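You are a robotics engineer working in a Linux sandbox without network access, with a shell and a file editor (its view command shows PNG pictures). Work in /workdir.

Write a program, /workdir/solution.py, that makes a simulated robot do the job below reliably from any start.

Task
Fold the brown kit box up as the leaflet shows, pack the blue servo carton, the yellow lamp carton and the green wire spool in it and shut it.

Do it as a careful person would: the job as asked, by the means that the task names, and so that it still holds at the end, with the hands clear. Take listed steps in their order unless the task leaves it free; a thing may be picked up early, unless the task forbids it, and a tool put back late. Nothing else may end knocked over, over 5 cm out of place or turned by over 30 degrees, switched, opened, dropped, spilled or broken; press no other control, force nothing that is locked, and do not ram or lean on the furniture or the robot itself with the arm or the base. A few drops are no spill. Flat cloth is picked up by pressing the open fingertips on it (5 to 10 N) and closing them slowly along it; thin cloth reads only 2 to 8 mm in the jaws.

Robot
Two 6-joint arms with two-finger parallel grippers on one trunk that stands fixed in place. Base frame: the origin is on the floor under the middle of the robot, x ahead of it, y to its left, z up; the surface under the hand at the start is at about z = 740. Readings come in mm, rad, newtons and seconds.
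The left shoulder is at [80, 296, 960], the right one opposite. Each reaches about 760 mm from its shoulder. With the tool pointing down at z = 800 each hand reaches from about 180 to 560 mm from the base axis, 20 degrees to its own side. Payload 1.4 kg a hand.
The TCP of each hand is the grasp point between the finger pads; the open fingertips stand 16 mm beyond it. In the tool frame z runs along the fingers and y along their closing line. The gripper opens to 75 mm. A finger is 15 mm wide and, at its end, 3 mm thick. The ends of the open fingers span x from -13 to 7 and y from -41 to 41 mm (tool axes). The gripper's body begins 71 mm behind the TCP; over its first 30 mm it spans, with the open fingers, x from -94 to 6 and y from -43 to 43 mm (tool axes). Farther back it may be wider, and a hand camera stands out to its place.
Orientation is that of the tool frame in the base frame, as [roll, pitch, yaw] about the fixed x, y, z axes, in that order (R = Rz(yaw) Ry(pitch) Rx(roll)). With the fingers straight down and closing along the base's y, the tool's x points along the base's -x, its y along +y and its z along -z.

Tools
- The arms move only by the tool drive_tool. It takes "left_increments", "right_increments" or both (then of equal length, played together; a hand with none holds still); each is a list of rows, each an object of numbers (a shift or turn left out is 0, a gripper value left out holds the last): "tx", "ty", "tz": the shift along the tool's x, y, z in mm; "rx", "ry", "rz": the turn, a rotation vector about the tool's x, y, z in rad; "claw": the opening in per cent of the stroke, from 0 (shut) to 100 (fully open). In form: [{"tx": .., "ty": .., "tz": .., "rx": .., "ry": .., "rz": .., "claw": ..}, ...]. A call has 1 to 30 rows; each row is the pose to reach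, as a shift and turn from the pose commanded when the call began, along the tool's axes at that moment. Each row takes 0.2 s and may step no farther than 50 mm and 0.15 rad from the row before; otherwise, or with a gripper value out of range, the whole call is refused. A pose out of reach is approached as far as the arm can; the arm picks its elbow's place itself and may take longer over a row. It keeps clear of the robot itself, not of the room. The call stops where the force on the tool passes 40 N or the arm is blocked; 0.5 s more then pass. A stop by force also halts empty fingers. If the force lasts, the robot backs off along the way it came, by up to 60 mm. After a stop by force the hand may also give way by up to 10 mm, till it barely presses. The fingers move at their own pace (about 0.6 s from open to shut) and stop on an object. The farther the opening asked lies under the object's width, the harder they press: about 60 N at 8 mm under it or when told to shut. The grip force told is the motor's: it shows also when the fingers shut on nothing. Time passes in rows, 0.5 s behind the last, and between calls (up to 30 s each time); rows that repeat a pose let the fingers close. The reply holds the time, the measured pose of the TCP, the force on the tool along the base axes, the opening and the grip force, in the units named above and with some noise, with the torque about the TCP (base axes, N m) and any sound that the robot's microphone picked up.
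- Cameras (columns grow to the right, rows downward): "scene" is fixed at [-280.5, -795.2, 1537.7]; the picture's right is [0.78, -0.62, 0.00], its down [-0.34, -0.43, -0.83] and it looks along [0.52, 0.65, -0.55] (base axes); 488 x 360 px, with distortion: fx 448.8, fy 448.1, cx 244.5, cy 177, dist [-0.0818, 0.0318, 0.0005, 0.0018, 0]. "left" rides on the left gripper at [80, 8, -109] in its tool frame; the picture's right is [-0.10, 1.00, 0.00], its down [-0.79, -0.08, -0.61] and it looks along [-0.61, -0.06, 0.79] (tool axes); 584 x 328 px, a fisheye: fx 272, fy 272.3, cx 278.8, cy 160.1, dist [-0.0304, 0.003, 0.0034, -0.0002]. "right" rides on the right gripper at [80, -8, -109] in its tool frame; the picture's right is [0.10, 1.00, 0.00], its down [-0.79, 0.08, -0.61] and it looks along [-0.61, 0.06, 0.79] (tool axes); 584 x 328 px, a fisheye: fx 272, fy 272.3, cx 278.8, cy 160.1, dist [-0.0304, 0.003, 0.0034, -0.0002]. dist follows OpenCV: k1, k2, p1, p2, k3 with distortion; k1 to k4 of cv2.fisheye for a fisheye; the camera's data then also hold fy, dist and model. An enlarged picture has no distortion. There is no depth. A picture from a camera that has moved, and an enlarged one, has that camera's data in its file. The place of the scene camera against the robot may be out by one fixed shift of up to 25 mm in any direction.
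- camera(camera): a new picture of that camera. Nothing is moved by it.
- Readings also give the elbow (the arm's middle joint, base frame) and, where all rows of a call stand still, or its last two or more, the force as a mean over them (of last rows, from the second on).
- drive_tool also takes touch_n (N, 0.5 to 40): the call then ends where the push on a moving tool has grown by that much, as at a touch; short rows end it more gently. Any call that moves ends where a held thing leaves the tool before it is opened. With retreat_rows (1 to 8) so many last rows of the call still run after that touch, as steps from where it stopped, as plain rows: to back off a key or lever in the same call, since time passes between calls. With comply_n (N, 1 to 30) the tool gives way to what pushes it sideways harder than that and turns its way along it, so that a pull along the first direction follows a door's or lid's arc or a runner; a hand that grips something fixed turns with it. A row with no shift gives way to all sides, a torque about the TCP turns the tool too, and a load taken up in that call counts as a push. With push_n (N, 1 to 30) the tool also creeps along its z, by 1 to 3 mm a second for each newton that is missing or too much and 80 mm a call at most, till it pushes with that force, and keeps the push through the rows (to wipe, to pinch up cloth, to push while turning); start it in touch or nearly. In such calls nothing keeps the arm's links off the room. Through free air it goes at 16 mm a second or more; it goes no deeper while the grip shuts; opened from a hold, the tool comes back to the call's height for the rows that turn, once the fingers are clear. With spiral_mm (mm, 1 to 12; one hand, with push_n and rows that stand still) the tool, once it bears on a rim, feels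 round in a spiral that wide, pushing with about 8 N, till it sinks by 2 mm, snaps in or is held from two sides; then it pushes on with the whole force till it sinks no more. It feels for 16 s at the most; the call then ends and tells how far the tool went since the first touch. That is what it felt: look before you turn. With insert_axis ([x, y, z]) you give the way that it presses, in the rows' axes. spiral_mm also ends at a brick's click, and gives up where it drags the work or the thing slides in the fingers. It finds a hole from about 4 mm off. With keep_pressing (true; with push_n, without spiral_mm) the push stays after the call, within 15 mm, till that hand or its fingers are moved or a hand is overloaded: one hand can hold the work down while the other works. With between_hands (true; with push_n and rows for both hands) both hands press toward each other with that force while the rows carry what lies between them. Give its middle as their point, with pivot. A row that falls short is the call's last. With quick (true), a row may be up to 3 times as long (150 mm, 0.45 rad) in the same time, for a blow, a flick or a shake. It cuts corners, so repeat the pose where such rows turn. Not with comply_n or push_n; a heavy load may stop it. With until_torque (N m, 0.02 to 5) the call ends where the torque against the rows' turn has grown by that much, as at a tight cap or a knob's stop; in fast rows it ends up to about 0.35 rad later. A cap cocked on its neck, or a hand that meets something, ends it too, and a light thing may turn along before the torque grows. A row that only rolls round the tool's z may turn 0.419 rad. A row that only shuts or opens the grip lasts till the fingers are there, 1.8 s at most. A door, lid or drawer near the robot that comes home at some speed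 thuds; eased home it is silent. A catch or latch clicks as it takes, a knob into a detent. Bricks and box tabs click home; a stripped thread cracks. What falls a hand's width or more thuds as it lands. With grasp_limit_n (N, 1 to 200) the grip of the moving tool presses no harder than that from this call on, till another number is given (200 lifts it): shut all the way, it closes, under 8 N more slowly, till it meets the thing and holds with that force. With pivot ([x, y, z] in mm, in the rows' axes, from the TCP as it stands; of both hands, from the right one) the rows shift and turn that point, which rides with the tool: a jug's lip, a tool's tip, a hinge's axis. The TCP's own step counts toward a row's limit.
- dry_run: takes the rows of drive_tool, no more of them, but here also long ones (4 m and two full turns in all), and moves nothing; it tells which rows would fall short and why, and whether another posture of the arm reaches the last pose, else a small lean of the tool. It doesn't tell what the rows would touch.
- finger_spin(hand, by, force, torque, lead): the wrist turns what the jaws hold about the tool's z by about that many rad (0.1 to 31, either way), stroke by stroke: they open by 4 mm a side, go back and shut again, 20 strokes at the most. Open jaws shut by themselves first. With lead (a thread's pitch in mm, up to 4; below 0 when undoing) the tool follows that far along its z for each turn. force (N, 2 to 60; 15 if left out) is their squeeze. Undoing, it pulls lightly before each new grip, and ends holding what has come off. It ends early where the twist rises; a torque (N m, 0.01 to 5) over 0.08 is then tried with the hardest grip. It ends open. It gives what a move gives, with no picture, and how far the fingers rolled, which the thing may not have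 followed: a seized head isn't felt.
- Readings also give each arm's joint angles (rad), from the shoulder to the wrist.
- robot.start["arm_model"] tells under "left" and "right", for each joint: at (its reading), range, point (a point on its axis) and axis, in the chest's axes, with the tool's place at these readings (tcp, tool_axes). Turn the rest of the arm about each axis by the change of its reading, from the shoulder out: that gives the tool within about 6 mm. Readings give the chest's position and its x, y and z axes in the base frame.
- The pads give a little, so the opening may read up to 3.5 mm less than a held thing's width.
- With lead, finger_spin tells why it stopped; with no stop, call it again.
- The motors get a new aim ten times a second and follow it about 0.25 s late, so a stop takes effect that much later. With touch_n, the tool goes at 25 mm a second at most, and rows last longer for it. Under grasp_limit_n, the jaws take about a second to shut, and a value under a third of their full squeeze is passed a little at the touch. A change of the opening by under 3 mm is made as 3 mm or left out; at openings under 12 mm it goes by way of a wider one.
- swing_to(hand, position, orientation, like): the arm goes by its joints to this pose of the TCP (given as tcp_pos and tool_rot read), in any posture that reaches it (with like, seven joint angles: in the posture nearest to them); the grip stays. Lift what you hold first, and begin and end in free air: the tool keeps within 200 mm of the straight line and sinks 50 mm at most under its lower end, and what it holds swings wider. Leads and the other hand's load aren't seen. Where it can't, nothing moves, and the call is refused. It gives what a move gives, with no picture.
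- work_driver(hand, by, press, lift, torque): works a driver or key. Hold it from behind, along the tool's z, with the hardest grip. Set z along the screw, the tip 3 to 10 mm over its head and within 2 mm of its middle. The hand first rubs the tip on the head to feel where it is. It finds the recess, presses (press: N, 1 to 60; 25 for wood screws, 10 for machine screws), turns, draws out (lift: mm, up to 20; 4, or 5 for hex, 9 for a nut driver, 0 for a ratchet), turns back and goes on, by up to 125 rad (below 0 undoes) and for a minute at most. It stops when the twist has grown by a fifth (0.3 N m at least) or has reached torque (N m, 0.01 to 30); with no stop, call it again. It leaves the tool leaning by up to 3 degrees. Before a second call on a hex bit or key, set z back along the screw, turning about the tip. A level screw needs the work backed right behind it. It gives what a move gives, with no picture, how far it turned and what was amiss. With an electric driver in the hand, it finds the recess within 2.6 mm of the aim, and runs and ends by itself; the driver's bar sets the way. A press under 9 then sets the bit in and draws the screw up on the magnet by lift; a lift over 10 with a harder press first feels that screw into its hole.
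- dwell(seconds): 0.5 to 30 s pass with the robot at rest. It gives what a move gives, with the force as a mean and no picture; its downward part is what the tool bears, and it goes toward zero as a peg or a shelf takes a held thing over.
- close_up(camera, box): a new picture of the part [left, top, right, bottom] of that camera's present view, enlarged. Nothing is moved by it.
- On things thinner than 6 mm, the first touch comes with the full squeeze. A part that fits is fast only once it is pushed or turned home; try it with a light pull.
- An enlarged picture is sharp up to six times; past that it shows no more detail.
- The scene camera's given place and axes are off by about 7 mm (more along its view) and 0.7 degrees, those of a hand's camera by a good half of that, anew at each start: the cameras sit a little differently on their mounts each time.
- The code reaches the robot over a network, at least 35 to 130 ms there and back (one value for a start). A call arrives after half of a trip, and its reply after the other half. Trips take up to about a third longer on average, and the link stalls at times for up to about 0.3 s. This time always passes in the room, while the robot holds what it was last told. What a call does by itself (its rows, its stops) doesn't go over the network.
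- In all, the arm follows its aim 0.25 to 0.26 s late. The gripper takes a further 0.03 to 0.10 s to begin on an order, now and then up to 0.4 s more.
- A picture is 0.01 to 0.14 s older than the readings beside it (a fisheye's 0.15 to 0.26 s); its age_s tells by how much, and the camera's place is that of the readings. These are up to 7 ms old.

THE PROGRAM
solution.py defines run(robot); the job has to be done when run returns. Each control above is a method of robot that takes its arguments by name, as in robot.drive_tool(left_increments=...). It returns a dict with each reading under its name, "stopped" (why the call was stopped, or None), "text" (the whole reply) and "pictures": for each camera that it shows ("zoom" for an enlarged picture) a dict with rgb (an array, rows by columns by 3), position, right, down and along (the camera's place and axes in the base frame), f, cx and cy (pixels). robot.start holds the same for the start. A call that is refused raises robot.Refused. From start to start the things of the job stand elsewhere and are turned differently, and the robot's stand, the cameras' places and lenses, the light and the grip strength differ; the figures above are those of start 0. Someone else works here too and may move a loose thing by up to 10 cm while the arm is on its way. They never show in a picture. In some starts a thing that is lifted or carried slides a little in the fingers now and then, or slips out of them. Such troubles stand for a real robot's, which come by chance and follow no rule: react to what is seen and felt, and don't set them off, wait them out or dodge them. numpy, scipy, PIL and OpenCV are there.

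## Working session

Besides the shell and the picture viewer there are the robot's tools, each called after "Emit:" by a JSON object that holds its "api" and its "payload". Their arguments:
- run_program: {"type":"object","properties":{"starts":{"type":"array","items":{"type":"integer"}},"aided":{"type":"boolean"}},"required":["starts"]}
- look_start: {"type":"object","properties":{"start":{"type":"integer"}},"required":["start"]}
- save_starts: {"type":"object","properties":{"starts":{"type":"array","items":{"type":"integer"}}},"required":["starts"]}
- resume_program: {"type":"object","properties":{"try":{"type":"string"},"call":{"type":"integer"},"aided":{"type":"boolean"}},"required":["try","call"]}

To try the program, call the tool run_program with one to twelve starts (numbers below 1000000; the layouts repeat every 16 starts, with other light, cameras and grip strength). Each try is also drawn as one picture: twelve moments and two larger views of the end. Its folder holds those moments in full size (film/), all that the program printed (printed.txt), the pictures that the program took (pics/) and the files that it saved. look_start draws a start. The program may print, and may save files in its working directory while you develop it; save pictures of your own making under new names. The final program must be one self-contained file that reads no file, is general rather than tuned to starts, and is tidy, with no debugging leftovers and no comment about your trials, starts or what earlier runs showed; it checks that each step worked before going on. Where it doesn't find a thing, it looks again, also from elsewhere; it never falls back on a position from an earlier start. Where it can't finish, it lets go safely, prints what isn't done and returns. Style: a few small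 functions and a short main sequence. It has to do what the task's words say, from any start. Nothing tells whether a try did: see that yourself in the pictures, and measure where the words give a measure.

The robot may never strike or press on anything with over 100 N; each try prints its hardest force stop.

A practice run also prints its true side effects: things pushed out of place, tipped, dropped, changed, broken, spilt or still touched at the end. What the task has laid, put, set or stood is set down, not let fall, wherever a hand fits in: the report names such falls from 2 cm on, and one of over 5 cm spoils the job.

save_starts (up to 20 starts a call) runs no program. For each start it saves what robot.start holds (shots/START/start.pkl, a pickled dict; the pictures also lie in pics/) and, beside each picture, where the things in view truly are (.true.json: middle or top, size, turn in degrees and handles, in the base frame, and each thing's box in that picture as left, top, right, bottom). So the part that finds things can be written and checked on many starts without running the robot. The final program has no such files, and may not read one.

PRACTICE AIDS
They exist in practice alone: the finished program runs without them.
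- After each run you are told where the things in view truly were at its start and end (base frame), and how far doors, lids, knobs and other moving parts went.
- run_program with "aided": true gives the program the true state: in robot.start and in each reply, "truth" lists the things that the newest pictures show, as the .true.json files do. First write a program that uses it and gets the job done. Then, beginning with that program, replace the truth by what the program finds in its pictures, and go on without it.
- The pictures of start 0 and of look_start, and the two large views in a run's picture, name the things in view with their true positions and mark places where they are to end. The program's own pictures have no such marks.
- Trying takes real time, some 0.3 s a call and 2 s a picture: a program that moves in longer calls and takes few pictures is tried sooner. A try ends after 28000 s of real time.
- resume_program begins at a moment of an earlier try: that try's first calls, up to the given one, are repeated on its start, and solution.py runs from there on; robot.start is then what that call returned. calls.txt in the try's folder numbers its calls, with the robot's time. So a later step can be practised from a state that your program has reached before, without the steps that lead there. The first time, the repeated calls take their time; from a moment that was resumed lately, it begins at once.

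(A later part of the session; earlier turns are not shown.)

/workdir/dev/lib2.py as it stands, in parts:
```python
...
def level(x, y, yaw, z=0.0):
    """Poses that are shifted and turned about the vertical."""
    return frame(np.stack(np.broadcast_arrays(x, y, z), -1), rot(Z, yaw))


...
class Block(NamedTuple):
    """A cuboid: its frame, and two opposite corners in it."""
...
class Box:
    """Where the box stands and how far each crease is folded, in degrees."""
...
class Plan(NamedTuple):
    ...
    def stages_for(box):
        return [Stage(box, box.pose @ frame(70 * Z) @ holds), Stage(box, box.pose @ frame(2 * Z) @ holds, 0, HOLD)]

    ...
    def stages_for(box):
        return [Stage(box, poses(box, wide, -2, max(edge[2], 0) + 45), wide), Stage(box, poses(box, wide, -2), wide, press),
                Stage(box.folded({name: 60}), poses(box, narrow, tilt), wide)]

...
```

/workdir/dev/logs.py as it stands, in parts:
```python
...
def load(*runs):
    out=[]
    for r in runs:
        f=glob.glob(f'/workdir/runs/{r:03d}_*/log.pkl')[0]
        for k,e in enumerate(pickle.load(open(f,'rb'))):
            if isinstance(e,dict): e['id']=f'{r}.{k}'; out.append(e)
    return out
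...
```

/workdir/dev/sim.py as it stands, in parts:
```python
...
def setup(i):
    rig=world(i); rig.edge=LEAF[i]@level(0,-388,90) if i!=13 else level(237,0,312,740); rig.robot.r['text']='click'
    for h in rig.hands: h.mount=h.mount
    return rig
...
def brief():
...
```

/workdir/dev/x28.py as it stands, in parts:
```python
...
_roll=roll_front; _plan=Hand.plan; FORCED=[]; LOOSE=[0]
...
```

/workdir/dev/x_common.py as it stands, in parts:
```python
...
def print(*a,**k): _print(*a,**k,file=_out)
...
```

```bash
cd /workdir; cat dev/x_common.py; cat dev/t95.py; cat dev/p9_main.py; wc -c runs/079_start71/printed.txt; ls runs/079_start71/../ | tail -20
```

```text
import pickle, time, os
np.set_printoptions(precision=1,suppress=True,linewidth=200)
LOG=[]; TRUE={}; TRACE=[]
def truth(rig):
    r=rig.reply
    for t in r.get('truth',[]):
        n=t['name'][14:] or 'base'
        if t['name'].startswith('brown kit box') and n in PANELS:
            if 'moves' in t: TRUE[n]=t['now']
            if n=='base': TRUE['pose']=frame([t['centre'][0],t['centre'][1],740],rot(Z,t['yaw']))
        elif t['name'] in ITEMS and 'centre' in t: TRUE[t['name']]=(t['centre'],t['yaw'],t['tilt'])
    if 'pose' not in TRUE: return rig.box
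    b=Box(TRUE['pose'],{k:v for k,v in TRUE.items() if k in PANELS})
    pts=[(apply(inv(b.pose)@b.frame(n),(BOUNDS[n][0]+BOUNDS[n][1])/2),t['centre']) for t in r.get('truth',[]) for n in [t['name'][14:]] if t['name'].startswith('brown kit box') and n in ('lid','lid flap','inner wall','front wall','back wall') and 'centre' in t]
    num=den=0
    for p,c in pts:
        d=apply(inv(b.pose),c); num+=p[0]*d[1]-p[1]*d[0]; den+=p[:2]@p[:2]
    b.pose=b.pose@frame(rotation=rot(Z,np.degrees(num/(den+100**2))))
    return b
SHORT={''.join(w[0] for w in k.split()):k for k in PANELS}
def show(b): return ' '.join(f'{s}{b.angles[k]:.0f}' for s,k in SHORT.items() if abs(b.angles[k])>2.5)
def where(T): return '(%.0f,%.0f,%.0f)'%(*T[:2,3],yaw_of(T)%360)
def rig_axes(h): return h.rig.box.pose[:3,:3]
def differ(a,b,least=2.5): return ' '.join(f'{s}{a.angles[k]:.0f}' for s,k in SHORT.items() if abs(a.angles[k]-b.angles[k])>least)
def trace(h,tag):
    r=h.rig.reply
    if 'truth' in r: print('     .',tag,f"w{h.opening():.0f}"*(h.opening()>1),(r['stopped'] or '')[:30],differ(truth(h.rig),h.rig.box))
def log_view(hand,view,fit):
    rig=hand.rig; t=truth(rig); pic=dict(view.picture); pic['rgb']=cv2.imencode('.jpg',pic['rgb'],[1,97])[1]
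    LOG.append(dict(side=hand.side,pic=pic,pose=hand.pose(),reading=hand.reading(),mount=hand.mount,grey=hand.grey,true=(t.pose,t.angles),prior=(rig.box.pose,rig.box.angles),doubt=dict(rig.doubt),clock=rig.reply['clock'],
        fit=fit and (fit.box.pose,fit.box.angles,fit.camera),balls=[h.chain.balls(h.pose(),h.opening()) for h in rig.hands]))
    bad=fit and fit.misses>1.5*fit.matches+4
    if fit: print(f'    see{len(LOG)-1} {hand.side[0]} t{rig.reply["clock"]:.0f} {sum(fit.matches)}/{sum(fit.misses)}',where(fit.box.pose),differ(fit.box,rig.box),'| true',where(t.pose),differ(t,fit.box,3.5),'| amiss'*any(bad),*[s for s,b in zip(SHORT,bad) if b])
    else: print(f'    see{len(LOG)-1} nothing')
def save_state(rig,name='state.pkl'):
    d={k:v for k,v in rig.__dict__.items() if k not in('robot','hands','box','reply')}; d['things']={k:tuple(v) for k,v in rig.things.items()}
    pickle.dump(([{k:v for k,v in h.__dict__.items() if k not in('rig','chain','nominal')} for h in rig.hands],(rig.box.pose,rig.box.angles),[h.chain.__dict__ for h in rig.hands],d,TRUE),open(name,'wb'))
def mark(rig,tag):
    rig.ask('dwell',seconds=.55); save_state(rig,tag+'.pkl'); print('MARK',tag,round(rig.reply['clock'],1),where(rig.box.pose),show(rig.box))
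def load_state(robot,path):
    ds,B,cs,d,T=pickle.load(open('/workdir/runs/'+path,'rb')); rig=Rig.__new__(Rig); rig.robot=robot; rig.hands=[]
    rig.reply=robot.dwell(seconds=.5)
    for e,c in zip(ds,cs):
        h=Hand.__new__(Hand); h.__dict__.update(e); h.rig=rig; h.chain=Chain.__new__(Chain); h.chain.__dict__.update(c); h.nominal=copy(h.chain); h.nominal.offsets=np.zeros(6); h.nominal.stand=np.eye(4); rig.hands.append(h)
    rig.locked={}; rig.__dict__.update(d); rig.packed=d['packed'] if isinstance(d.get('packed'),dict) else {n:inv(B[0])@d['things'][n][0] for n in d.get('packed',())}; TRUE.update(T); rig.box=Box(*B); rig.things={k:Block(v[0],np.array(v[1]),np.array(v[2])) for k,v in rig.things.items()}
    RIG[:]=[rig]; return rig
RIG=[]
def new_rig(robot):
    RIG[:]=[Rig(robot)]; return RIG[0]
real_run=run
def run(robot):
    try: main(Spy(robot))
    except Trouble as e: print('TROUBLE',e)
    finally:
        pickle.dump(LOG,open('log.pkl','wb'))
        if RIG: mark(RIG[0],'end')
class Spy:
    """prints what the robot says beyond its readings"""
    def __init__(s,robot): s.r=robot; s.start=robot.start; s.Refused=robot.Refused
    def __getattr__(s,name):
        f=getattr(s.r,name)
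        def g(**k):
            r=f(**k)
            if name in('drive_tool','swing_to'):
                odd=[l for l in r['text'].split('\n') if l.strip() and not l.startswith(('clock','left_','right_','chest','truth','stops so far')) and 'joints allow' not in l]
                if odd: print('  SAYS',r['clock'],' | '.join(odd)[:200])
            return r
        return g
_out=open('dev.txt','w',buffering=1) if '/workdir/dev' not in os.getcwd() else None
_print=print
def print(*a,**k): _print(*a,**k,file=_out)
def resumed(robot,runs='07*'):
    """the state at the mark whose time is that of robot.start"""
    import glob,re
    now=robot.start['clock']; p0=robot.start['left_tcp_pos']
    hits=[(abs(float(l.split()[2])-now),f,l) for f in glob.glob(f'/workdir/runs/{runs}/dev.txt') for l in open(f) if l.startswith('MARK')]
    _,f,l=min(hits); tag=l.split()[1]; run=f.split('/')[-2]; print('resumed',run,l.strip())
    rig=load_state(robot,f'{run}/{tag}.pkl')
    if [m for m in open(f) if m.startswith('MARK '+tag)][-1]!=l:
        x,y,a=eval(l.split()[3]); rig.box=Box(level(x,y,a,TABLE_Z),{SHORT[k]:float(v) for k,v in re.findall(r' ([a-z]+)(-?\d+)',l.split(')')[1])}); rig.locked={}; rig.clicks=0; TRUE.clear()
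        rig.doubt=dict.fromkeys(CREASES,3.)
        for h in rig.hands:
            h.command,h.load,h.unsure=h.reading(),np.zeros(6),True; h.goal,h.width=h.pose(),h.opening(); h.swing(h.goal)
    return rig
def variant():
    return int(open('/workdir/dev/counter').read())
from sim import *
for i,wt in ((7,50),(12,80)):
    OUT.clear(); rig=setup(i); rig.box=Box(level(400,-40,180,740),{**dict.fromkeys(SIDES,90),**dict.fromkeys(EARS,92),'wall top':wt}); S._roll(rig); print(brief())


# ---------------------------------------------------------------- the job

def recover(hand, closely):
    """Both hands let go, and one looks at the box afresh; if wanted, also at each crease that is in doubt."""
    rig = hand.rig
    for each in rig.hands:
        each.let_go()
    rig.doubt = {name: max(doubt, 8 if abs(rig.box.angles[name]) > FLAT else 3) for name, doubt in rig.doubt.items()}
    inspect(hand, *(name for name in CREASES if closely and rig.doubt[name] > 10 and name not in rig.locked))


def until(rig, goal, done, move, tries):
    """Repeat a move till the goal is seen to be reached, and recover from the troubles on the way."""
    troubles, recovered = 0, 0
    while troubles < 5:
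        try:
            if recovered < troubles:
                recover(rig.hands[troubles % 2], troubles == recovered + 1)
                recovered = troubles
            if done():
                return
            if not tries:
                break
            tries -= 1
            move()
        except Trouble as trouble:
            troubles += 1
            print('TROUBLE', trouble)
            print(f"Trouble with {goal}: {trouble}.")
    raise Trouble(f"{goal} keeps failing")


def fold(rig, name, least, move, *how, tries=5):
    """Repeat a move till a crease stays folded by the least angle."""
    until(rig, f"folding the {name}", lambda: rig.box.angles[name] >= least, lambda: move(rig, *how), tries)


def folded(rig, names):
    return sum(rig.box.angles[name] for name in names)


def raise_side(rig, name, demands):
    """The next move for a side. Prying goes on till the pinch meets ever lower demands, the sooner if the box can be slid for it."""
    angle, movable = rig.box.angles[name], max(rig.box.angles[side] for side in SIDES) > 45
    if angle > 45:
        push_in(rig, name, 155)
    elif angle > RAISED and max(ease_of_turning(rig, name), (angle - 35) / 15 if movable else -9) > next(demands, -9):
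        turn_up(rig, name)
    else:
        pry(rig, name)


def fold_sides(rig):
    """The side that is easier to get at comes first; should it fail, it is tried again after the other."""
    def ease(name):
        return ease_of_turning(rig, name) - 5 * (rig.inland(rig.box.frame(name)[:3, 3]) < 60)

    waiting = sorted(SIDES, key=ease, reverse=True)
    for _ in range(6):
        name = waiting.pop(0)
        try:
            fold(rig, name, 86, raise_side, name, iter((-0.3, -0.6, -1)), tries=11)
        except Trouble:
            waiting.append(name)
            recover(rig.hands[0], True)
        if not waiting:
            mark(rig, 'sides')
            return
    raise Trouble("the sides do not stay up")


def fold_ears(rig):
    """Fold the ears that can be got at."""
    for name in EARS:
        if "back" in name or rig.box.angles["front wall"] < 25:
            fold(rig, name, 85, push_ear, name)


def fold_front(rig):
    def attempt():
        fold_ears(rig)
        until(rig, "lifting the inner wall", lambda: folded(rig, FRONT) > 23, lambda: pry(rig, "inner wall"), 8)
        fold_ears(rig)
        for name in SIDES:
            fold(rig, name, 86, push_in, name, 95)
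        mark(rig, 'pried')
        roll_front(rig)
        if rig.locked:
            seat_front(rig)

    until(rig, "locking the front wall", lambda: rig.locked and rig.clicks, attempt, 6)
    mark(rig, 'front')


def fold_lid(rig):
    def attempt():
        fold_ears(rig)
        until(rig, "lifting the lid flap", lambda: folded(rig, BACK) > 26, lambda: pry(rig, "lid flap"), 8)
        raise_lid(rig)

    until(rig, "raising the back wall", lambda: rig.box.angles["back wall"] > 31, attempt, 4)
    mark(rig, 'raised')
    for name in WINGS:
        fold(rig, name, 78, twist, name, 154)
    fold(rig, "lid flap", 52, twist, "lid flap", 126)
    mark(rig, 'wings')


def fill(rig):
    """The box is packed where it can be shut."""
    work, hold = lowering(), tucking()
    until(rig, "placing the box", lambda: share_out(rig, work.stages_for(rig.box), work, hold).hand, lambda: arrange(rig, work, hold, "lid"), 3)
    for name in ITEMS:
        fetches = cycle((True, True, False))
        until(rig, f"packing the {name}", lambda: name in rig.packed, lambda: pack(rig, name, next(fetches)), 12)
    mark(rig, 'packed')


def shut(rig):
    """Wings that stand too far out, or have caught on the sides, are pushed in; if they catch again, they are creased harder."""
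    def attempt():
        if rig.box.angles["back wall"] < 25 or rig.box.angles["lid flap"] < 40:
            fold_lid(rig)
        rig.doubt |= dict.fromkeys(WINGS, 8)
        inspect(rig.hands[0], *WINGS)
        for name in sorted(WINGS, key=rig.box.angles.get):
            if sum(caught) > 1 and rig.box.angles[name] < 90:
                twist(rig, name, 158)
            elif rig.box.angles[name] < 85.5 + 8 * any(caught):
                push_in(rig, name, 115)
        caught.append(not shut_lid(rig))

    caught = []
    until(rig, "shutting the lid", lambda: "lid" in rig.locked, attempt, 6)


def withdraw(rig, letting_go):
    for step in [Hand.let_go] * letting_go + [Hand.park]:
        for hand in rig.hands:
            with suppress(Trouble):
                step(hand)


def run(robot):
    rig = Rig(robot)
    steps = {"finding the things": survey, "raising the sides": fold_sides, "locking the front wall": fold_front,
             "raising the lid": fold_lid, "packing the items": fill, "shutting the box": shut}
    try:
        for name in [*steps]:
            steps[name](rig)
            del steps[name]
        print("The box is folded, packed and shut.")
    except Trouble as trouble:
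        print(f"Stopped, since {trouble}. Not done: {', '.join(steps)}.")
    finally:
        withdraw(rig, bool(steps))
0 runs/079_start71/printed.txt
077_start53
077_start56
077_start58
077_start59
077_start60
077_start61
077_start62
077_start63
079_start64
079_start65
079_start68
079_start69
079_start70
079_start71
079_start72
079_start73
079_start76
079_start77
079_start78
079_start79
```

```bash
cd /workdir/dev; cat sim.py | head -80; ls -la --time-style=full-iso ../runs/079_start71 ../runs/079_start76/dev.txt ../runs/079_start68/dev.txt ../runs/079_start73/dev.txt; free -m; nproc
```

```text
"""kinematic dry run of the whole job on a layout"""
from top import *
import time,traceback
LEAF[4]=level(429,-334,215,740); LEAF[13]=level(296,-399,213,740)
def setup(i):
    rig=world(i); rig.edge=LEAF[i]@level(0,-388,90) if i!=13 else level(237,0,312,740); rig.robot.r['text']='click'
    for h in rig.hands: h.mount=h.mount
    return rig
def observe(hand): hand.rig.doubt=dict.fromkeys(CREASES,1.); return Fit(0,0,0,np.array([100]),np.array([0]))
def look_for(h,n):
    r=h.rig
    if r.locked and leeway(r,n,r.things[n].pose)>0: r.packed[n]=inv(r.box.pose)@r.things[n].pose
    return True
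S.tell_apart=lambda h,*s:(setattr(h.rig,'box',h.rig.box.folded(s[0])),setattr(h.rig,'clicks',2),s[0])[2]
S.observe=observe; S.inspect=lambda h,*n:observe(h); S.look_for=look_for; S.find_item=lambda rig,n,*v:rig.things[n]; Hand.view=lambda h:None; S.log_view=lambda *a:None; S.mark=lambda rig,tag:OUT.append(f'MARK {tag} t{rig.robot.t:.0f} cpu{time.process_time()-T0[0]:.0f}'); S.trace=lambda *a:None
op=Hand.opening; HELD=[None]; GW=[0]; pk=S.pick
def pick(h,n,g,w): GW[0]=w; return pk(h,n,g,w)
S.pick=pick
def opening(h):
    w=op(h)
    if w<1 and hasattr(h,'goal'):
        for n in ITEMS:
            if n in h.rig.things and norm(h.rig.things[n].pose[:3,3]-h.goal[:3,3])<45: HELD[0]=n
        if HELD[0]: return GW[0]
    elif w>1: HELD[0]=None
    return w
Hand.opening=opening
def review(h,a):
    a={k:min(v,31) if k in SIDES and h.rig.box.angles[k]<32 and v<45 else v for k,v in a.items()}
    if set(a)==set(SIDES): a={}
    h.rig.box=h.rig.box.folded(a|h.rig.locked)
S.review=review
OUT=[]; T0=[0]
S.print=lambda *a,**k:OUT.append(' '.join(map(str,a)))
def brief():
    s=''
    for l in OUT:
        w=l.split()
        if w[0] in('PRY','PUSH','TURN','ROLL','RAISE','TWIST','SHUT','SEAT','SQUEEZE'): s+=' '+w[0][:2]+''.join(x[0] for x in w[1:] if not x.isdigit())
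        elif w[0]=='plan': s+=':'+('X' if w[2]=='-inf' else '%.1f%s'%(float(w[2]),w[3][0]))+('' if w[-1]=='None' else '>'+str([int(v) for v in eval(l.split('way ')[1])[-1]]).replace(' ',''))
        elif w[0]=='SLIDE': s+='~'
        elif w[0]=='TRANSFER': s+=f' T{w[1][0]}{w[4]}'+('L' if ', 0, ' in l[:60] else '')
        elif w[0] in('TROUBLE','FAIL'): s+=' !'+l[:70]+'!'
        elif w[0]=='MARK' and w[1]=='end': s+=' '+l
    return s
if __name__=='__main__':
  for i in map(int,sys.argv[1:]):
    OUT.clear(); T0[0]=time.process_time(); rig=setup(i%16); rig.random=np.random.default_rng(i//16); ims=[]
    try:
        for step in (fold_sides,fold_front,fold_lid,fill,shut): step(rig); ims.append(drig(rig,i))
    except Trouble as e: OUT.append(f'FAIL {e}')
    except Exception: traceback.print_exc()
    S.mark(rig,'end'); open(f'sim_{i}.txt','w').write('\n'.join(OUT)); print(i,brief(),flush=True); pickle.dump(ims+[drig(rig,i)],open(f'sim_{i}.pkl','wb'))
-rw-r--r-- 1 agent agent 41001 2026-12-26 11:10:40.778344517 +0000 ../runs/079_start68/dev.txt
-rw-r--r-- 1 agent agent 29172 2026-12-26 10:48:31.242919300 +0000 ../runs/079_start73/dev.txt
-rw-r--r-- 1 agent agent 31981 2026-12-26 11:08:37.247352996 +0000 ../runs/079_start76/dev.txt

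../runs/079_start71:
total 4836
drwxr-xr-x   4 agent agent    4096 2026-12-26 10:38:46.006836019 +0000 .
drwxr-xr-x 190 agent agent    4096 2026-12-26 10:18:45.174836019 +0000 ..
-rw-r--r--   1 agent agent    7710 1970-01-01 00:00:00.000000000 +0000 calls.txt
-rw-r--r--   1 agent agent   14632 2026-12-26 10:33:55.710836019 +0000 dev.txt
drwxr-xr-x   2 agent agent    4096 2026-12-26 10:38:39.310836019 +0000 film
-rw-r--r--   1 agent agent 1306118 1970-01-01 00:00:00.000000000 +0000 film.png
drwxr-xr-x   2 agent agent    4096 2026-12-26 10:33:54.627078055 +0000 pics
-rw-r--r--   1 agent agent 1158943 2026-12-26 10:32:58.192116880 +0000 pried.pkl
-rw-r--r--   1 agent agent       0 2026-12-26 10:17:27.378715619 +0000 printed.txt
-rw-r--r--   1 agent agent 1158942 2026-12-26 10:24:40.731503565 +0000 sides.pkl
-rw-r--r--   1 agent agent  125961 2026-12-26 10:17:26.918507753 +0000 solution.py
-rw-r--r--   1 agent agent 1158804 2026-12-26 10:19:50.412722249 +0000 surveyed.pkl
               total        used        free      shared  buff/cache   available
Mem:            3984         625        2889          13         715        3359
Swap:              0           0           0
2
```

```bash
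cd /workdir/dev; export OMP_NUM_THREADS=1; cat > t96.py <<'E'
from sim import *
import resource
rig=setup(7)
ds,B,cs,d,T=pickle.load(open('/workdir/runs/079_start71/pried.pkl','rb'))
rig.things={k:Block(v[0],np.array(v[1]),np.array(v[2])) for k,v in d['things'].items()}; rig.edge=d['edge']
for h,c in zip(rig.hands,cs): h.chain.__dict__.update(c)
rig.box=Box(level(411,-90,149,740),{**B[1],'wall top':65,'inner wall':3,'right side':92,'left side':93})
so=S.share_out; N=[0]
def share_out(*a,**k):
    t=time.process_time(); p=so(*a,**k); N[0]+=1
    if N[0]<6 or N[0]%20==0: print(N[0],round(time.process_time()-t,2),round(time.process_time(),1),p.merit,p.hand and p.hand.side,resource.getrusage(0).ru_maxrss//1000,flush=True)
    return p
S.share_out=share_out
S._roll(rig); print(brief(),time.process_time())
E
timeout 200 python3 t96.py; cat sA.txt sB.txt | cut -c1-900
```

```text
1 5.83 7.2 -0.5247499143620102 left 366
2 7.12 19.2 -0.14229044277340386 left 374
3 5.67 24.9 -0.04229044277340385 None 376
4 5.74 30.7 -0.04229044277340385 None 377
5 5.91 36.6 -0.04229044277340385 None 381
20 5.69 121.9 -0.04229044277340385 None 381
20  PRrs:1.0r PRrs:1.0r PRrs:1.0r TUrs:0.1r PUrs:0.9l PRls:1.0r PRls:1.0r PRls:1.0r TUls:0.1r PUls:0.2r PUlbe:X>[302,-41,174]~~~:-0.0r PUrfe:X>[315,-154,136]~~~:0.5l PUrbe:X Tg-inf Tb-4.91 Ty-6.45L:X Tg-inf Tb-4.73 Ty-inf:X Tg-5.61 Tb-5.32 Ty-inf:X>[484,-16,132]~:-0.7r PUlfe:X>[360,-20,167]~:-0.1l PRiw:X>[381,-18,154]~:0.7l PRiw:0.7l PRiw:0.7l RO:0.2l SE:1.0l PRlf:0.5r>[440,31,157]~:0.8r PRlf:0.8r PRlf:0.8r RAL:X Tg-7.23 Tb-inf Ty-inf:X:X>[405,-26,-4]~~~:0.5l TWrlw:X>[433,15,52]~:-0.2l TWllw:X>[435,-32,128]~~:-0.0r TWlf:X>[432,-27,102]~:0.2l:X>[411,-19,174]~~:0.2r Tb-1.78 Ty-inf Ty-6.27L Ty-1.5 Tg-inf Tg-2.21 Tg-inf Tg-1.78 Tg-inf Tg-inf~~~ Tg-0.31 SH:0.8l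 MARK end t1114 cpu163
36  PRls:1.0r PRls:1.0r PRls:1.0r PRls:1.0r TUls:0.4r PUls:0.6r PRrs:1.0r PRrs:1.0r PRrs:1.0r TUrs:0.2r PUrs:0.8l PUlbe:X>[306,-159,129]~:-1.1r PUrfe:0.3l PUrbe:X Tb-3.64 Tg-5.36 Ty-5.4L:X>[467,39,151]~:-0.6r PUlfe:X>[359,-24,166]~:-0.2l PRiw:X>[385,-24,152]~:0.9l PRiw:0.9l PRiw:0.9l RO:-0.6l>[420,22,161]~:-0.1l SE:0.9l PRlf:0.9r PRlf:0.9r PRlf:0.9r RAL:X:X>[411,-25,2]~~~:0.5l TWrlw:X>[433,12,57]~:-0.1l TWllw:X>[435,-26,127]~~:0.7r TWlf:X>[434,-6,103]~:0.2l:X>[408,-22,170]~~:0.2r Tb-1.55 Ty-inf Ty-8.43 Ty-3.0 Tg-0.45 SH:0.2r MARK end t920 cpu195
52  PRls:1.0r PRls:1.0r PRls:1.0r TUls:0.2r PUls:0.6r PRrs:1.0r PRrs:1.0r PRrs:1.0r TUrs:0.1r PUrs:0.8l PUlbe:X>[270,-109,162]~~:-0.6r PUrfe:X>[336,-190,131]~:0.6l PUrbe:X Tg-inf Tb-inf Ty-4.63L:X Tg-inf Tb-3.32 Ty-4.54:X Tg-5.9 Tb-5.73 Ty-inf:X>[455,29,168]~:-1.0r PUlfe:X>[389,19,175]~:-0.2l PRiw:X>[406,-13,151]~:0.9l PRiw:0.9l PRiw:0.9l RO:-0.7l>[407,0,164]~:0.2l SE:1.0l PRlf:0.9r PRlf:0.9r PRlf:0.9r RAL:X:X>[422,-20,1]~~~:0.5l TWrlw:X>[434,16,51]~:-0.3l TWllw:X>[434,-27,130]~~:0.3r TWlf:X>[429,-24,97]~:0.2l:X>[409,-21,174]~~:0.1r Tb-3.2 Ty-1.73 Tg-1.11 SH:0.1r MARK end t937 cpu248
68  PRrs:1.0r PRrs:1.0r PRrs:1.0r TUrs:0.1r PUrs:1.0l PRls:1.0r PRls:1.0r PRls:1.0r TUls:-0.4r>[287,-170,133]~:0.3r PUls:0.7r PUlbe:-1.2r>[293,-52,174]~~:-0.1r PUrfe:X>[290,-146,124]~~:0.1l PUrbe:X Tg-inf Tb-3.77 Ty-3.93L:X Ty-3.86 Tg-2.35 Tb-6.49:X Tb-5.57 Tg-7.35 Ty-inf:X>[477,5,127]~:-1.0r PUlfe:X>[307,-33,160]~:-0.3l PRiw:X>[403,11,134]~:0.8l PRiw:0.8l PRiw:0.8l RO:-1.3l>[376,1,144]~:-0.6l SE:1.0l PRlf:-2.0r>[460,91,142]~:0.5r PRlf:0.5r PRlf:0.5r>[529,108,132]~:0.9l RAL:X:X>[407,-30,-5]~~:0.4l TWrlw:X>[437,9,50]~:-0.1l TWllw:X>[434,-32,128]~~:0.2r TWlf:X>[428,-40,97]~:0.3l:X>[409,-20,173]~~:0.1r Tb-4.33 Tb-5.34 Tb-3.35L Ty-1.75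 Tg-inf Tg-inf Tg-inf~~~ Tg0.46 SH:0.8l MARK end t1099 cpu209
0  PRrs:0.7r PRrs:0.7r PRrs:0.7r TUrs:0.2r PUrs:0.6l PRls:0.6r PRls:0.6r PRls:0.6r PRls:0.6r TUls:-0.7r>[385,-58,157]~:0.2r PUls:0.1r PUlbe:0.4r PUrfe:0.5l PUrbe:X>[404,-33,191]~:0.2r PUlfe:-0.7l>[370,-6,202]~:-0.1l PRiw:-0.1l>[400,-40,180]~:0.7l PRiw:0.7l PRiw:0.7l RO:0.1l SE:0.9l PRlf:1.0r PRlf:1.0r PRlf:1.0r RAL:0.4r TWrlw:X>[442,37,45]~~:0.0l TWllw:X>[434,-35,130]~~:0.4r TWlf:X>[433,-36,101]~:0.3l:X>[410,-20,175]~~:0.8r Tb-1.79 Ty-0.23 Tg-1.56 SH:0.8r MARK end t857 cpu136
1  PRrs:0.4r PRrs:0.4r PRrs:0.4r TUrs:-0.3r PUrs:0.4l PRls:-0.3r>[394,-83,165]~:0.9r PRls:0.9r PRls:0.9r PRls:0.9r TUls:-0.0r PUls:-0.4r>[404,-73,153]~:-0.0r PUlbe:0.3r PUrfe:0.7l PUrbe:X>[414,-42,204]~:0.6r PUlfe:-0.2l PRiw:-0.2l>[400,-40,180]~:0.7l PRiw:0.7l PRiw:0.7l RO:-0.2l SE:0.9r PRlf:1.0r PRlf:1.0r PRlf:1.0r RAL:0.5r TWrlw:X>[446,30,46]~~:-0.1l TWllw:X>[437,-34,127]~~:0.5r TWlf:X>[450,-34,106]~:0.3l:X>[410,-20,175]~~:0.8r Tb-1.27 Ty-1.49 Tg-1.51 SH:0.8r MARK end t849 cpu98
2  PRrs:0.6r PRrs:0.6r PRrs:0.6r TUrs:-0.7r PUrs:-0.4r>[425,-75,148]~:0.6l PRls:0.9r PRls:0.9r PRls:0.9r PRls:0.9r TUls:0.1r PUls:-0.1r PUlbe:0.2r PUrfe:0.7l PUrbe:X>[386,-69,201]~:0.4r PUlfe:-0.3l>[366,-58,207]~:0.4l PRiw:0.3l>[406,-65,181]~:0.6l PRiw:0.6l PRiw:0.6l RO:-0.5l>[404,-59,179]~:0.1l SE:0.9l PRlf:1.0r PRlf:1.0r PRlf:1.0r RAL:0.5r TWrlw:X>[441,2,44]~~:-0.2l TWllw:X>[436,-32,129]~~:0.6r TWlf:X>[435,-37,100]~:0.3l:X>[410,-20,175]~~:0.8r Tb-1.61 Ty-0.55 Tg0.53 SH:0.8r MARK end t856 cpu116
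3  PRrs:0.8r PRrs:0.8r PRrs:0.8r TUrs:0.1r PUrs:-0.6r>[419,-84,170]~:0.4l PRls:0.7r PRls:0.7r PRls:0.7r PRls:0.6r TUls:-0.5r>[389,-93,150]~:0.2r PUls:0.1r PUlbe:0.3r PUrfe:0.7l PUrbe:X>[326,-45,208]~:0.1r PUlfe:-0.1l PRiw:X>[386,-79,177]~:0.7r PRiw:0.7r PRiw:0.7r RO:-0.7l>[416,-84,174]~:0.2l SE:0.9l PRlf:1.0r PRlf:1.0r PRlf:1.0r RAL:0.4r TWrlw:X>[424,2,52]~~:-0.4l TWllw:X>[433,-27,130]~~:0.4r TWlf:X>[439,-22,103]~:0.3l:X>[410,-20,175]~~:0.8r Tb-0.91L Ty-0.91 Tg0.49 SH:0.8r MARK end t842 cpu178
29  PRls:0.9r PRls:0.9r PRls:0.9r TUls:0.2r PUls:0.5r PRrs:X Ty-0.36 Tb-2.1 Tg-3.64:X>[427,-49,134]~:0.9r PRrs:0.9r PRrs:0.9r TUrs:0.1r PUrs:0.6l PUlbe:-0.2r PUrfe:0.8l PUrbe:X>[401,31,236]~~~~:0.8r PUlfe:-0.3l PRiw:X>[398,8,143]~~~:0.9l PRiw:0.9l PRiw:0.9l RO:-0.9l>[381,-5,161]~:0.4l SE:1.0l PRlf:-0.0r>[399,6,152]~:0.6r PRlf:0.6r PRlf:0.6r RAL:X:X>[405,-8,0]~~~~:0.5l TWrlw:X>[432,26,52]~:0.0l TWllw:X>[433,-22,129]~~:0.6r TWlf:X>[433,-29,102]~:0.3l:X>[410,-19,174]~~:-0.1r Tb-6.81 Tb-3.5 Tb-3.94L Ty-0.54 Tg-0.3 SH:-0.1r MARK end t949 cpu114
45  PRls:0.9r PRls:0.9r PRls:0.9r TUls:0.3r PUls:0.5r PRrs:X>[329,-110,141]~:0.4r PRrs:0.5r PRrs:0.7r PRrs:0.8r TUrs:-1.5r PUrs:X Ty-0.59 Tg-2.4 Tb-3.77:X>[415,-47,136]~:0.5l PUlbe:-0.1r PUrfe:0.6l PUrbe:X>[450,46,163]~:-0.7r PUlfe:X>[425,60,185]~:-0.1l PRiw:X>[390,-6,148]~:1.0l PRiw:1.0l PRiw:1.0l RO:-0.8l>[415,47,166]~:0.3l SE:0.9l PRlf:1.0r PRlf:1.0r PRlf:0.9r RAL:X Tb-4.74 Ty-2.29:X:X>[411,-8,-3]~~~:0.5l TWrlw:X>[434,25,46]~:-0.1l TWllw:X>[434,-27,129]~~:0.1r TWlf:X>[435,-32,103]~:0.4l:X>[410,-19,174]~~:-0.1r Tb-2.47 Ty-1.16 Tg-inf Tg-4.44 Tg-1.35 SH:-0.1r MARK end t963 cpu171
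61  PRls:0.9r PRls:0.9r PRls:0.9r TUls:0.1r PUls:0.6r PRrs:X Ty-0.53 Tb-2.57L Tg-3.5:X>[414,-56,133]~:1.0r PRrs:1.0r PRrs:1.0r TUrs:-0.1r PUrs:0.6l PUlbe:0.1r PUrfe:0.7l PUrbe:X>[410,60,175]~:-1.4r PUlfe:-1.0l PRiw:X>[371,-27,149]~:1.0l PRiw:0.9l PRiw:0.9l RO:-0.2l SE:1.0l PRlf:X>[381,7,153]~:0.5r PRlf:0.5r>[404,27,159]~:0.8r PRlf:0.8r RAL:X:X>[403,-14,1]~~~:0.5l TWrlw:X>[449,19,47]~:-0.1l TWllw:X>[432,-30,131]~~:0.5r TWlf:X>[436,-24,103]~:0.3l:X>[410,-19,175]~~:-0.1r Tb-inf Tb-6.22 Tb-3.18L Ty-0.42 Tg-0.4 SH:-0.1r MARK end t916 cpu101
8  PRls:1.0r PRls:1.0r PRls:1.0r PRls:1.0r TUls:0.1r PUls:-0.2r PRrs:X>[365,-89,169]~:0.7r PRrs:0.8r PRrs:0.7r PRrs:0.8r TUrs:X>[391,-73,171]~:0.3r PUrs:X>[409,-138,179]~:-0.1l PUlbe:-0.8r>[370,-83,168]~:-0.2r PUrfe:-0.1l PUrbe:X>[369,-201,199]~:0.3r PUlfe:-0.3l>[327,-114,194]~:-0.0l PRiw:-0.1l>[384,-82,174]~:0.7r PRiw:0.6r PRiw:0.6r RO:-0.2l SE:0.9r PRlf:1.0r PRlf:1.0r PRlf:1.0r RAL:0.3r TWrlw:X>[424,30,53]~~~:-0.0l TWllw:X>[409,-33,131]~~:0.2r TWlf:X>[419,-35,101]~:0.0l:X>[410,-20,175]~~:0.8r Tb-1.31 Ty-0.34 Tg0.52 SH:0.8r MARK end t899 cpu127
10  PRrs:0.9r PRrs:0.9r PRrs:0.9r TUrs:0.3r PUrs:0.7l PRls:0.9r PRls:0.9r PRls:0.9r PRls:0.9r TUls:0.2r PUls:-0.0r PUlbe:0.2r PUrfe:0.7l PUrbe:X>[388,-62,204]~:0.3r PUlfe:0.0l PRiw:0.8r PRiw:0.8r PRiw:0.8r RO:X>[380,-101,187]~:-0.2l SE:1.0r PRlf:1.0r PRlf:1.0r PRlf:1.0r RAL:-0.3r>[400,-10,180]~:0.5r TWrlw:X>[439,-24,54]~~:-0.2l TWllw:X>[430,-33,131]~~:0.5r TWlf:X>[438,-28,104]~:0.3l:X>[410,-20,175]~~:0.8r Tb-1.76 Ty-0.61 Tg0.5 SH:0.8r MARK end t804 cpu205
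11  PRrs:0.6r PRrs:0.6r PRrs:0.6r TUrs:0.1r PUrs:0.5l PRls:0.5r>[394,-83,165]~:0.9r PRls:0.9r PRls:0.9r PRls:0.9r TUls:-0.5r>[386,-87,154]~:0.2r PUls:0.3r PUlbe:0.3r PUrfe:0.5l PUrbe:X>[383,-47,204]~:0.4r PUlfe:0.2l PRiw:0.1l>[393,-83,180]~:0.7r PRiw:0.7r PRiw:0.7r RO:-0.4l>[405,-84,171]~:-0.1l SE:0.9r PRlf:1.0r PRlf:1.0r PRlf:1.0r RAL:0.5r TWrlw:X>[422,21,54]~~~:-0.2l TWllw:X>[432,-30,132]~~:0.5r TWlf:X>[436,-31,104]~:0.2l:X>[410,-20,175]~~:0.8r Tb-1.3 Ty-0.85 Tg-1.08 SH:0.8r MARK end t876 cpu253
12  PRls:0.8r PRls:0.8r PRls:0.8r PRls:0.8r TUls:-0.3l PUls:-0.2r PRrs:-0.9r>[381,-161,170]~:0.8r PRrs:0.8r PRrs:0.8r PRrs:0.8r TUrs:0.3r PUrs:X>[345,-113,120]~:0.0l PUlbe:-1.1r>[376,-176,172]~:0.5r PUrfe:-0.9l>[372,-158,157]~:0.5l PUrbe:X>[344,-234,199]~:0.2r PUlfe:-0.2l PRiw:X>[404,-163,174]~:0.9r PRiw:0.9r PRiw:0.9r RO:-0.5l SE:1.0r PRlf:1.0r PRlf:1.0r PRlf:1.0r RAL:-0.1r TWrlw:X>[423,-60,63]~~~:-0.8l TWllw:X>[415,-78,130]~:0.4r TWlf:X>[432,-48,98]~:0.3l:X>[409,-54,171]~~:0.7r Tb-2.16L Ty-0.97 Tg0.52 SH:0.7r MARK end t900 cpu169
14  PRrs:0.6l PRrs:0.6l PRrs:0.5l TUrs:-0.2l PUrs:0.1l PRls:-0.8r>[388,-59,154]~:0.9r PRls:0.9r PRls:0.9r TUls:-0.4r PUls:0.3r PUlbe:0.1r PUrfe:0.6l PUrbe:X>[397,-105,196]~:0.1r PUlfe:-0.4l>[367,-55,196]~:0.1l PRiw:X>[400,-40,180]~:0.7l PRiw:0.7l PRiw:0.7l RO:-0.0l SE:1.0l PRlf:1.0r PRlf:1.0r PRlf:1.0r RAL:0.4r TWrlw:X>[458,48,52]~~:-0.3l TWllw:X>[433,-30,129]~~:0.1r TWlf:X>[434,-20,102]~:0.2l:X>[410,-20,175]~~:0.8r Tb-1.27 Ty-5.19L Ty-3.18L Ty-0.29 Tg-0.58 SH:0.8r MARK end t877 cpu168
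15  PRrs:0.7r PRrs:0.7r PRrs:0.7r TUrs:0.1r PUrs:0.3l PRls:0.6r PRls:0.6r PRls:0.6r PRls:0.6r TUls:-0.0r PUls:-0.7r>[393,-62,151]~:0.3r PUlbe:0.3r PUrfe:0.7l PUrbe:X>[389,-25,200]~:0.1r PUlfe:-0.1l PRiw:0.3r>[400,-40,180]~:0.7l PRiw:0.7l PRiw:0.7l RO:0.5l SE:1.0l PRlf:1.0r PRlf:1.0r PRlf:1.0r RAL:0.5r TWrlw:X>[443,41,58]~~:-0.1l TWllw:X>[435,-33,128]~~:0.2r TWlf:X>[436,-47,102]~:0.3l:X>[410,-20,175]~~:0.8r Tb-2.52L Ty-0.39 Tg0.52 SH:0.8r MARK end t842 cpu116
```

```bash
cd /workdir/dev; export OMP_NUM_THREADS=1; cat > t97.py <<'E'
from sim import *
import cProfile,pstats
rig=setup(7)
ds,B,cs,d,T=pickle.load(open('/workdir/runs/079_start71/pried.pkl','rb'))
rig.things={k:Block(v[0],np.array(v[1]),np.array(v[2])) for k,v in d['things'].items()}; rig.edge=d['edge']
for h,c in zip(rig.hands,cs): h.chain.__dict__.update(c)
rig.box=Box(level(411,-90,149,740),{**B[1],'wall top':25,'inner wall':3,'right side':92,'left side':93})
def arrange(rig,work,hold,*a):
    p=cProfile.Profile(); p.enable(); r=S.share_out(rig,work.stages_for(rig.box),work,hold); p.disable(); print(r.merit); pstats.Stats(p).sort_stats('cumtime').print_stats(8); sys.exit()
S.arrange=arrange
S._roll(rig)
E
timeout 100 python3 t97.py | cut -c1-150; grep -n -A8 "def gap" p*.py; grep -n -A14 "def balls" p1_geom.py; grep -n -B22 -A22 "row 16" ../runs/079_start69/dev.txt | cut -c1-200
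```

```text
-0.5247499143620102
         136718 function calls (136710 primitive calls) in 7.337 seconds

   Ordered by: cumulative time
   List reduced from 144 to 8 due to restriction <8>

   ncalls  tottime  percall  cumtime  percall filename:lineno(function)
        1    0.000    0.000    7.326    7.326 /workdir/solution.py:1281(share_out)
        1    0.020    0.020    7.228    7.228 /workdir/solution.py:1265(pair_up)
       15    5.968    0.398    6.668    0.445 /workdir/solution.py:198(gap)
       18    0.549    0.031    0.549    0.031 {built-in method builtins.abs}
      341    0.069    0.000    0.483    0.001 /workdir/solution.py:175(balls)
      344    0.067    0.000    0.232    0.001 /workdir/solution.py:153(solve)
        3    0.006    0.002    0.203    0.068 /workdir/solution.py:553(shortlist)
     2634    0.177    0.000    0.177    0.000 {method 'reduce' of 'numpy.ufunc' objects}


p1_geom.py:198:def gap(a, b):
p1_geom.py-199-    """Least distance between two sets of balls."""
p1_geom.py-200-    p, q = a[..., :3], np.swapaxes(b[..., :3], -1, -2)
p1_geom.py-201-    squares = (p * p).sum(-1, keepdims=True) + (q * q).sum(-2, keepdims=True) - 2 * p @ q
p1_geom.py-202-    return (np.sqrt(abs(squares)) - a[..., :, None, 3] - b[..., None, :, 3]).min((-1, -2))
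175:    def balls(self, T, opening):
176-        """Balls (x, y, z, radius) that cover the hand, the wrist and the forearm at tool poses (..., 4, 4)."""
177-        half = opening / 2
178-        finger = np.array([(-1, half + 1.5, 11, 6), (-6, half + 3, -3, 11), (-8, half + 6, -25, 15), (-20, half + 4, -13, 9), (-28, half + 7, -33, 13)])
179-        body = [*[(x, y, -57, 17) for x in (-9, -33, -57, -80) for y in (-half - 14, half + 14)],
180-                *[(x, y, -78, 20) for x in (-12, -44, -79) for y in (-30, 30)], (-80, 0, -102, 18),
181-                *[(-44, 0, z, 32) for z in (-105, -140, -175)],
182-                *[(x, 0, -124, 13) for x in (5, 30, 55)], (90, -8 * self.sign, -122, 36)]
183-        hand = np.vstack([finger, finger * (1, -1, 1, 1), body])
184-        q = self.solve(T)[0] + self.offsets
185-        heading, lift, pitch = self.sign * q[..., :1], q[..., 1:2], q[..., 1:4].sum(-1, keepdims=True)
186-        out = np.cos(heading) * X + np.sin(heading) * Y
187-        link, across = np.sin(pitch) * out + np.cos(pitch) * Z, np.sin(pitch) * Z - np.cos(pitch) * out
188-        wrist = apply(inv(self.stand), apply(T, self.wrist))
189-        knuckle = wrist - self.link * link
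575-     . [ 0.  -3.2  2.5] [-0.2  2.1 -1.4] lag[-0.5  0.9 -1.4] [-0.3 -0.4 -0.3]   wt94 iw86 bw51 l24
576-     . [ 0.  -4.3  1.4] [-0.3  2.2 -1.5] lag[2.6 0.9 0.2] [ 0.2  0.5 -0.2]   wt94 iw86 bw69 l24
577-     . [ 0.  -6.  -0.1] [ 0.   2.7 -1.2] lag[-1.3  0.9  1.7] [ 0.5  0.4 -0.4]   wt94 iw86 bw88 l26
578-     . held   wt94 iw86 bw88 l26
579-    see156 r t1827 241/67 (403,-13,171) l26 lf55 rbe80 rlw87 | true (402,-13,171) wt94 iw86 bw88 rbe90 | amiss iw
580-    see157 r t1842 191/31 (401,-13,171) rbe91 | true (402,-13,171) wt94 iw86 rbe87 rlw89 
581-MARK raised 1843.6 (401,-13,171) fw90 wt90 iw90 bw41 l26 lf56 rs90 rfe90 rbe91 rlw85 ls90 lfe90 lbe90 llw90
582-MARK wings 1844.8 (401,-13,171) fw90 wt90 iw90 bw41 l26 lf56 rs90 rfe90 rbe91 rlw85 ls90 lfe90 lbe90 llw90
583-    see158 l t1846 131/21 (402,-14,171)  | true (402,-13,171) wt94 iw86 rbe87 rlw89 
584-    see159 l t1857 196/25 (399,-13,171)  | true (402,-13,171) wt94 iw86 rbe87 rlw89 
585-PUSH right lid wing 115
586-  plan (399,-13,171) 0.78 right way None
587-    see160 l t1865 149/18 (400,-12,172)  | true (402,-13,171) wt94 iw86 rbe87 rlw89 
588-  hold left [ -2.6 -83.   48.4] [-0.0, 0.18, -0.98]
589-    see161 r t1872 206/36 (401,-13,172)  | true (402,-12,171) wt94 iw86 rbe87 rlw89 | amiss iw
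590-  work right [[0.47, 0.87, -0.17], [-0.34, 0.0, -0.94], [120.73, 137.44, 148.16]]
591-     . [0. 0. 0.] [0. 0. 0.] lag[-0.3 -0.2  2.4] [ 0.  -0.1 -0. ]   wt94 iw86 rbe87 rlw89
592-     . [0. 0. 0.] [0.3 0.  1. ] lag[ 0.1 -0.5  1. ] [ 0.2 -0.3 -0.1]   wt94 iw86 rbe87 rlw89
593-     . [-1.9  0.5 -0.2] [ 0.4 -0.   1.4] lag[ 2.1 -3.2  0.1] [0.4 0.2 0.1]   wt94 iw86 rbe87 rlw108
594-     . [-2.8  1.2 -0.5] [ 0.8 -0.3  1.7] lag[ 2.3 -5.6 -0.8] [1.7 1.4 0. ]   wt94 iw86 rbe87 rlw115
595-     . [-2.8  1.2 -0.5] [ 1.2 -0.8  1.6] lag[ 7.7  0.5 -4.2] [0.4 0.4 0.3]   wt94 iw86 l21 rbe87 rlw89
596-     . held   wt94 iw86 l21 rbe87 rlw89
597:TROUBLE row 16 steps farther than a row can; nothing moved
598:Trouble with shutting the lid: row 16 steps farther than a row can; nothing moved.
599-  SAYS 1890.9 right hand out of reach, approached as far as the arm can: row 15 (row 15: joint 4 at its end (1 is at the shoulder); short by 6.0 mm and 0.052 rad)
600-  ASTRAY right [ 90.1  40.6  39.3   1.  -30.4 -12.6] True
601-    see162 r t1893 101/59 (404,-12,172) lf67 rbe84 rlw120 | true (402,-12,171) wt94 iw86 l21 lf57 rlw89 | amiss iw
602-    see163 r t1903 108/47 (401,-12,172) bw36 l31 lf71 rlw67 | true (402,-12,171) wt94 iw86 l21 lf57 rlw89 | amiss iw rlw
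603-    see164 l t1918 189/34 (398,-14,171) bw32 l26 lf64 rlw85 | true (402,-12,171) wt94 iw86 l21 lf57 
604-    see165 l t1922 108/24 (395,-11,171) lf59 rlw91 | true (402,-12,171) wt94 iw86 
605-SHUT
606-  plan (395,-11,171) 0.77 right way None
607-    see166 l t1925 158/24 (397,-12,172)  | true (402,-12,171) wt94 iw86 
608-  hold left [ -0.1 -76.6  50.8] [-0.17, 0.49, -0.85]
609-    see167 r t1932 53/7 (397,-13,172)  | true (402,-12,171) wt94 iw86 
610-  work right [[1.0, 0.07, 0.05], [0.09, -0.84, -0.53], [6.58, 164.49, 60.56]]
611-     . [0. 0. 0.] [0. 0. 0.] lag[-1.1  1.1  0.4] [ 0.1  0.  -0. ] w10  wt94 iw86 l21
612-     . [-0.  -1.5 -0.1] [-0.1  0.5  0.3] lag[-0.6  2.2 -0.3] [ 0.3  0.2 -0.1] w20  wt94 iw86 bw65 rbe88
613-     . [-0.  -2.8 -2.2] [-0.1  1.3  0.6] lag[1.8 1.7 1.5] [-0.4 -0.9 -0.3] w36  wt94 iw86 bw90 l36 rbe90
614-     . [ 0.  -3.1 -3.3] [0.  2.1 1.2] lag[0.8 0.  0.6] [ 0.1 -0.8 -0.3] w39  wt94 iw86 bw90 l43 rbe90
615-     . [-0.  -3.1 -3.9] [0.1 2.2 1.4] lag[1.5 0.1 0.4] [-0.  -1.4 -0.5] w39  wt94 iw86 bw90 l48 rbe90
616-     . [-0.  -2.6 -4.9] [0.2 2.3 1.5] lag[ 0.8 -1.4 -0.5] [ 0.3 -0.6 -0.6] w39  wt94 iw86 bw90 l55 rbe90
617-    see168 l t1944 107/7 (398,-15,171) l57 | true (402,-12,171) wt94 iw86 rbe90 
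618-     . [0. 0. 0.] [0. 0. 0.] lag[-0.9  0.7  1.7] [-0.6 -2.8 -2.3] w49  wt94 iw86 l61 rbe90
619-     . [ 0.  0. -1.] [-0.   0.   0.3] lag[-0.8  1.   1.8] [-0.7 -2.6 -2.6] w46  wt94 iw86 l62 rbe90
620-     . [-0.   1.4 -1.7] [-0.   0.   0.6] lag[-1.4 -0.5  0.4] [-0.5 -3.4 -4.4] w41  wt94 iw86 l66 lf65 rbe90
```

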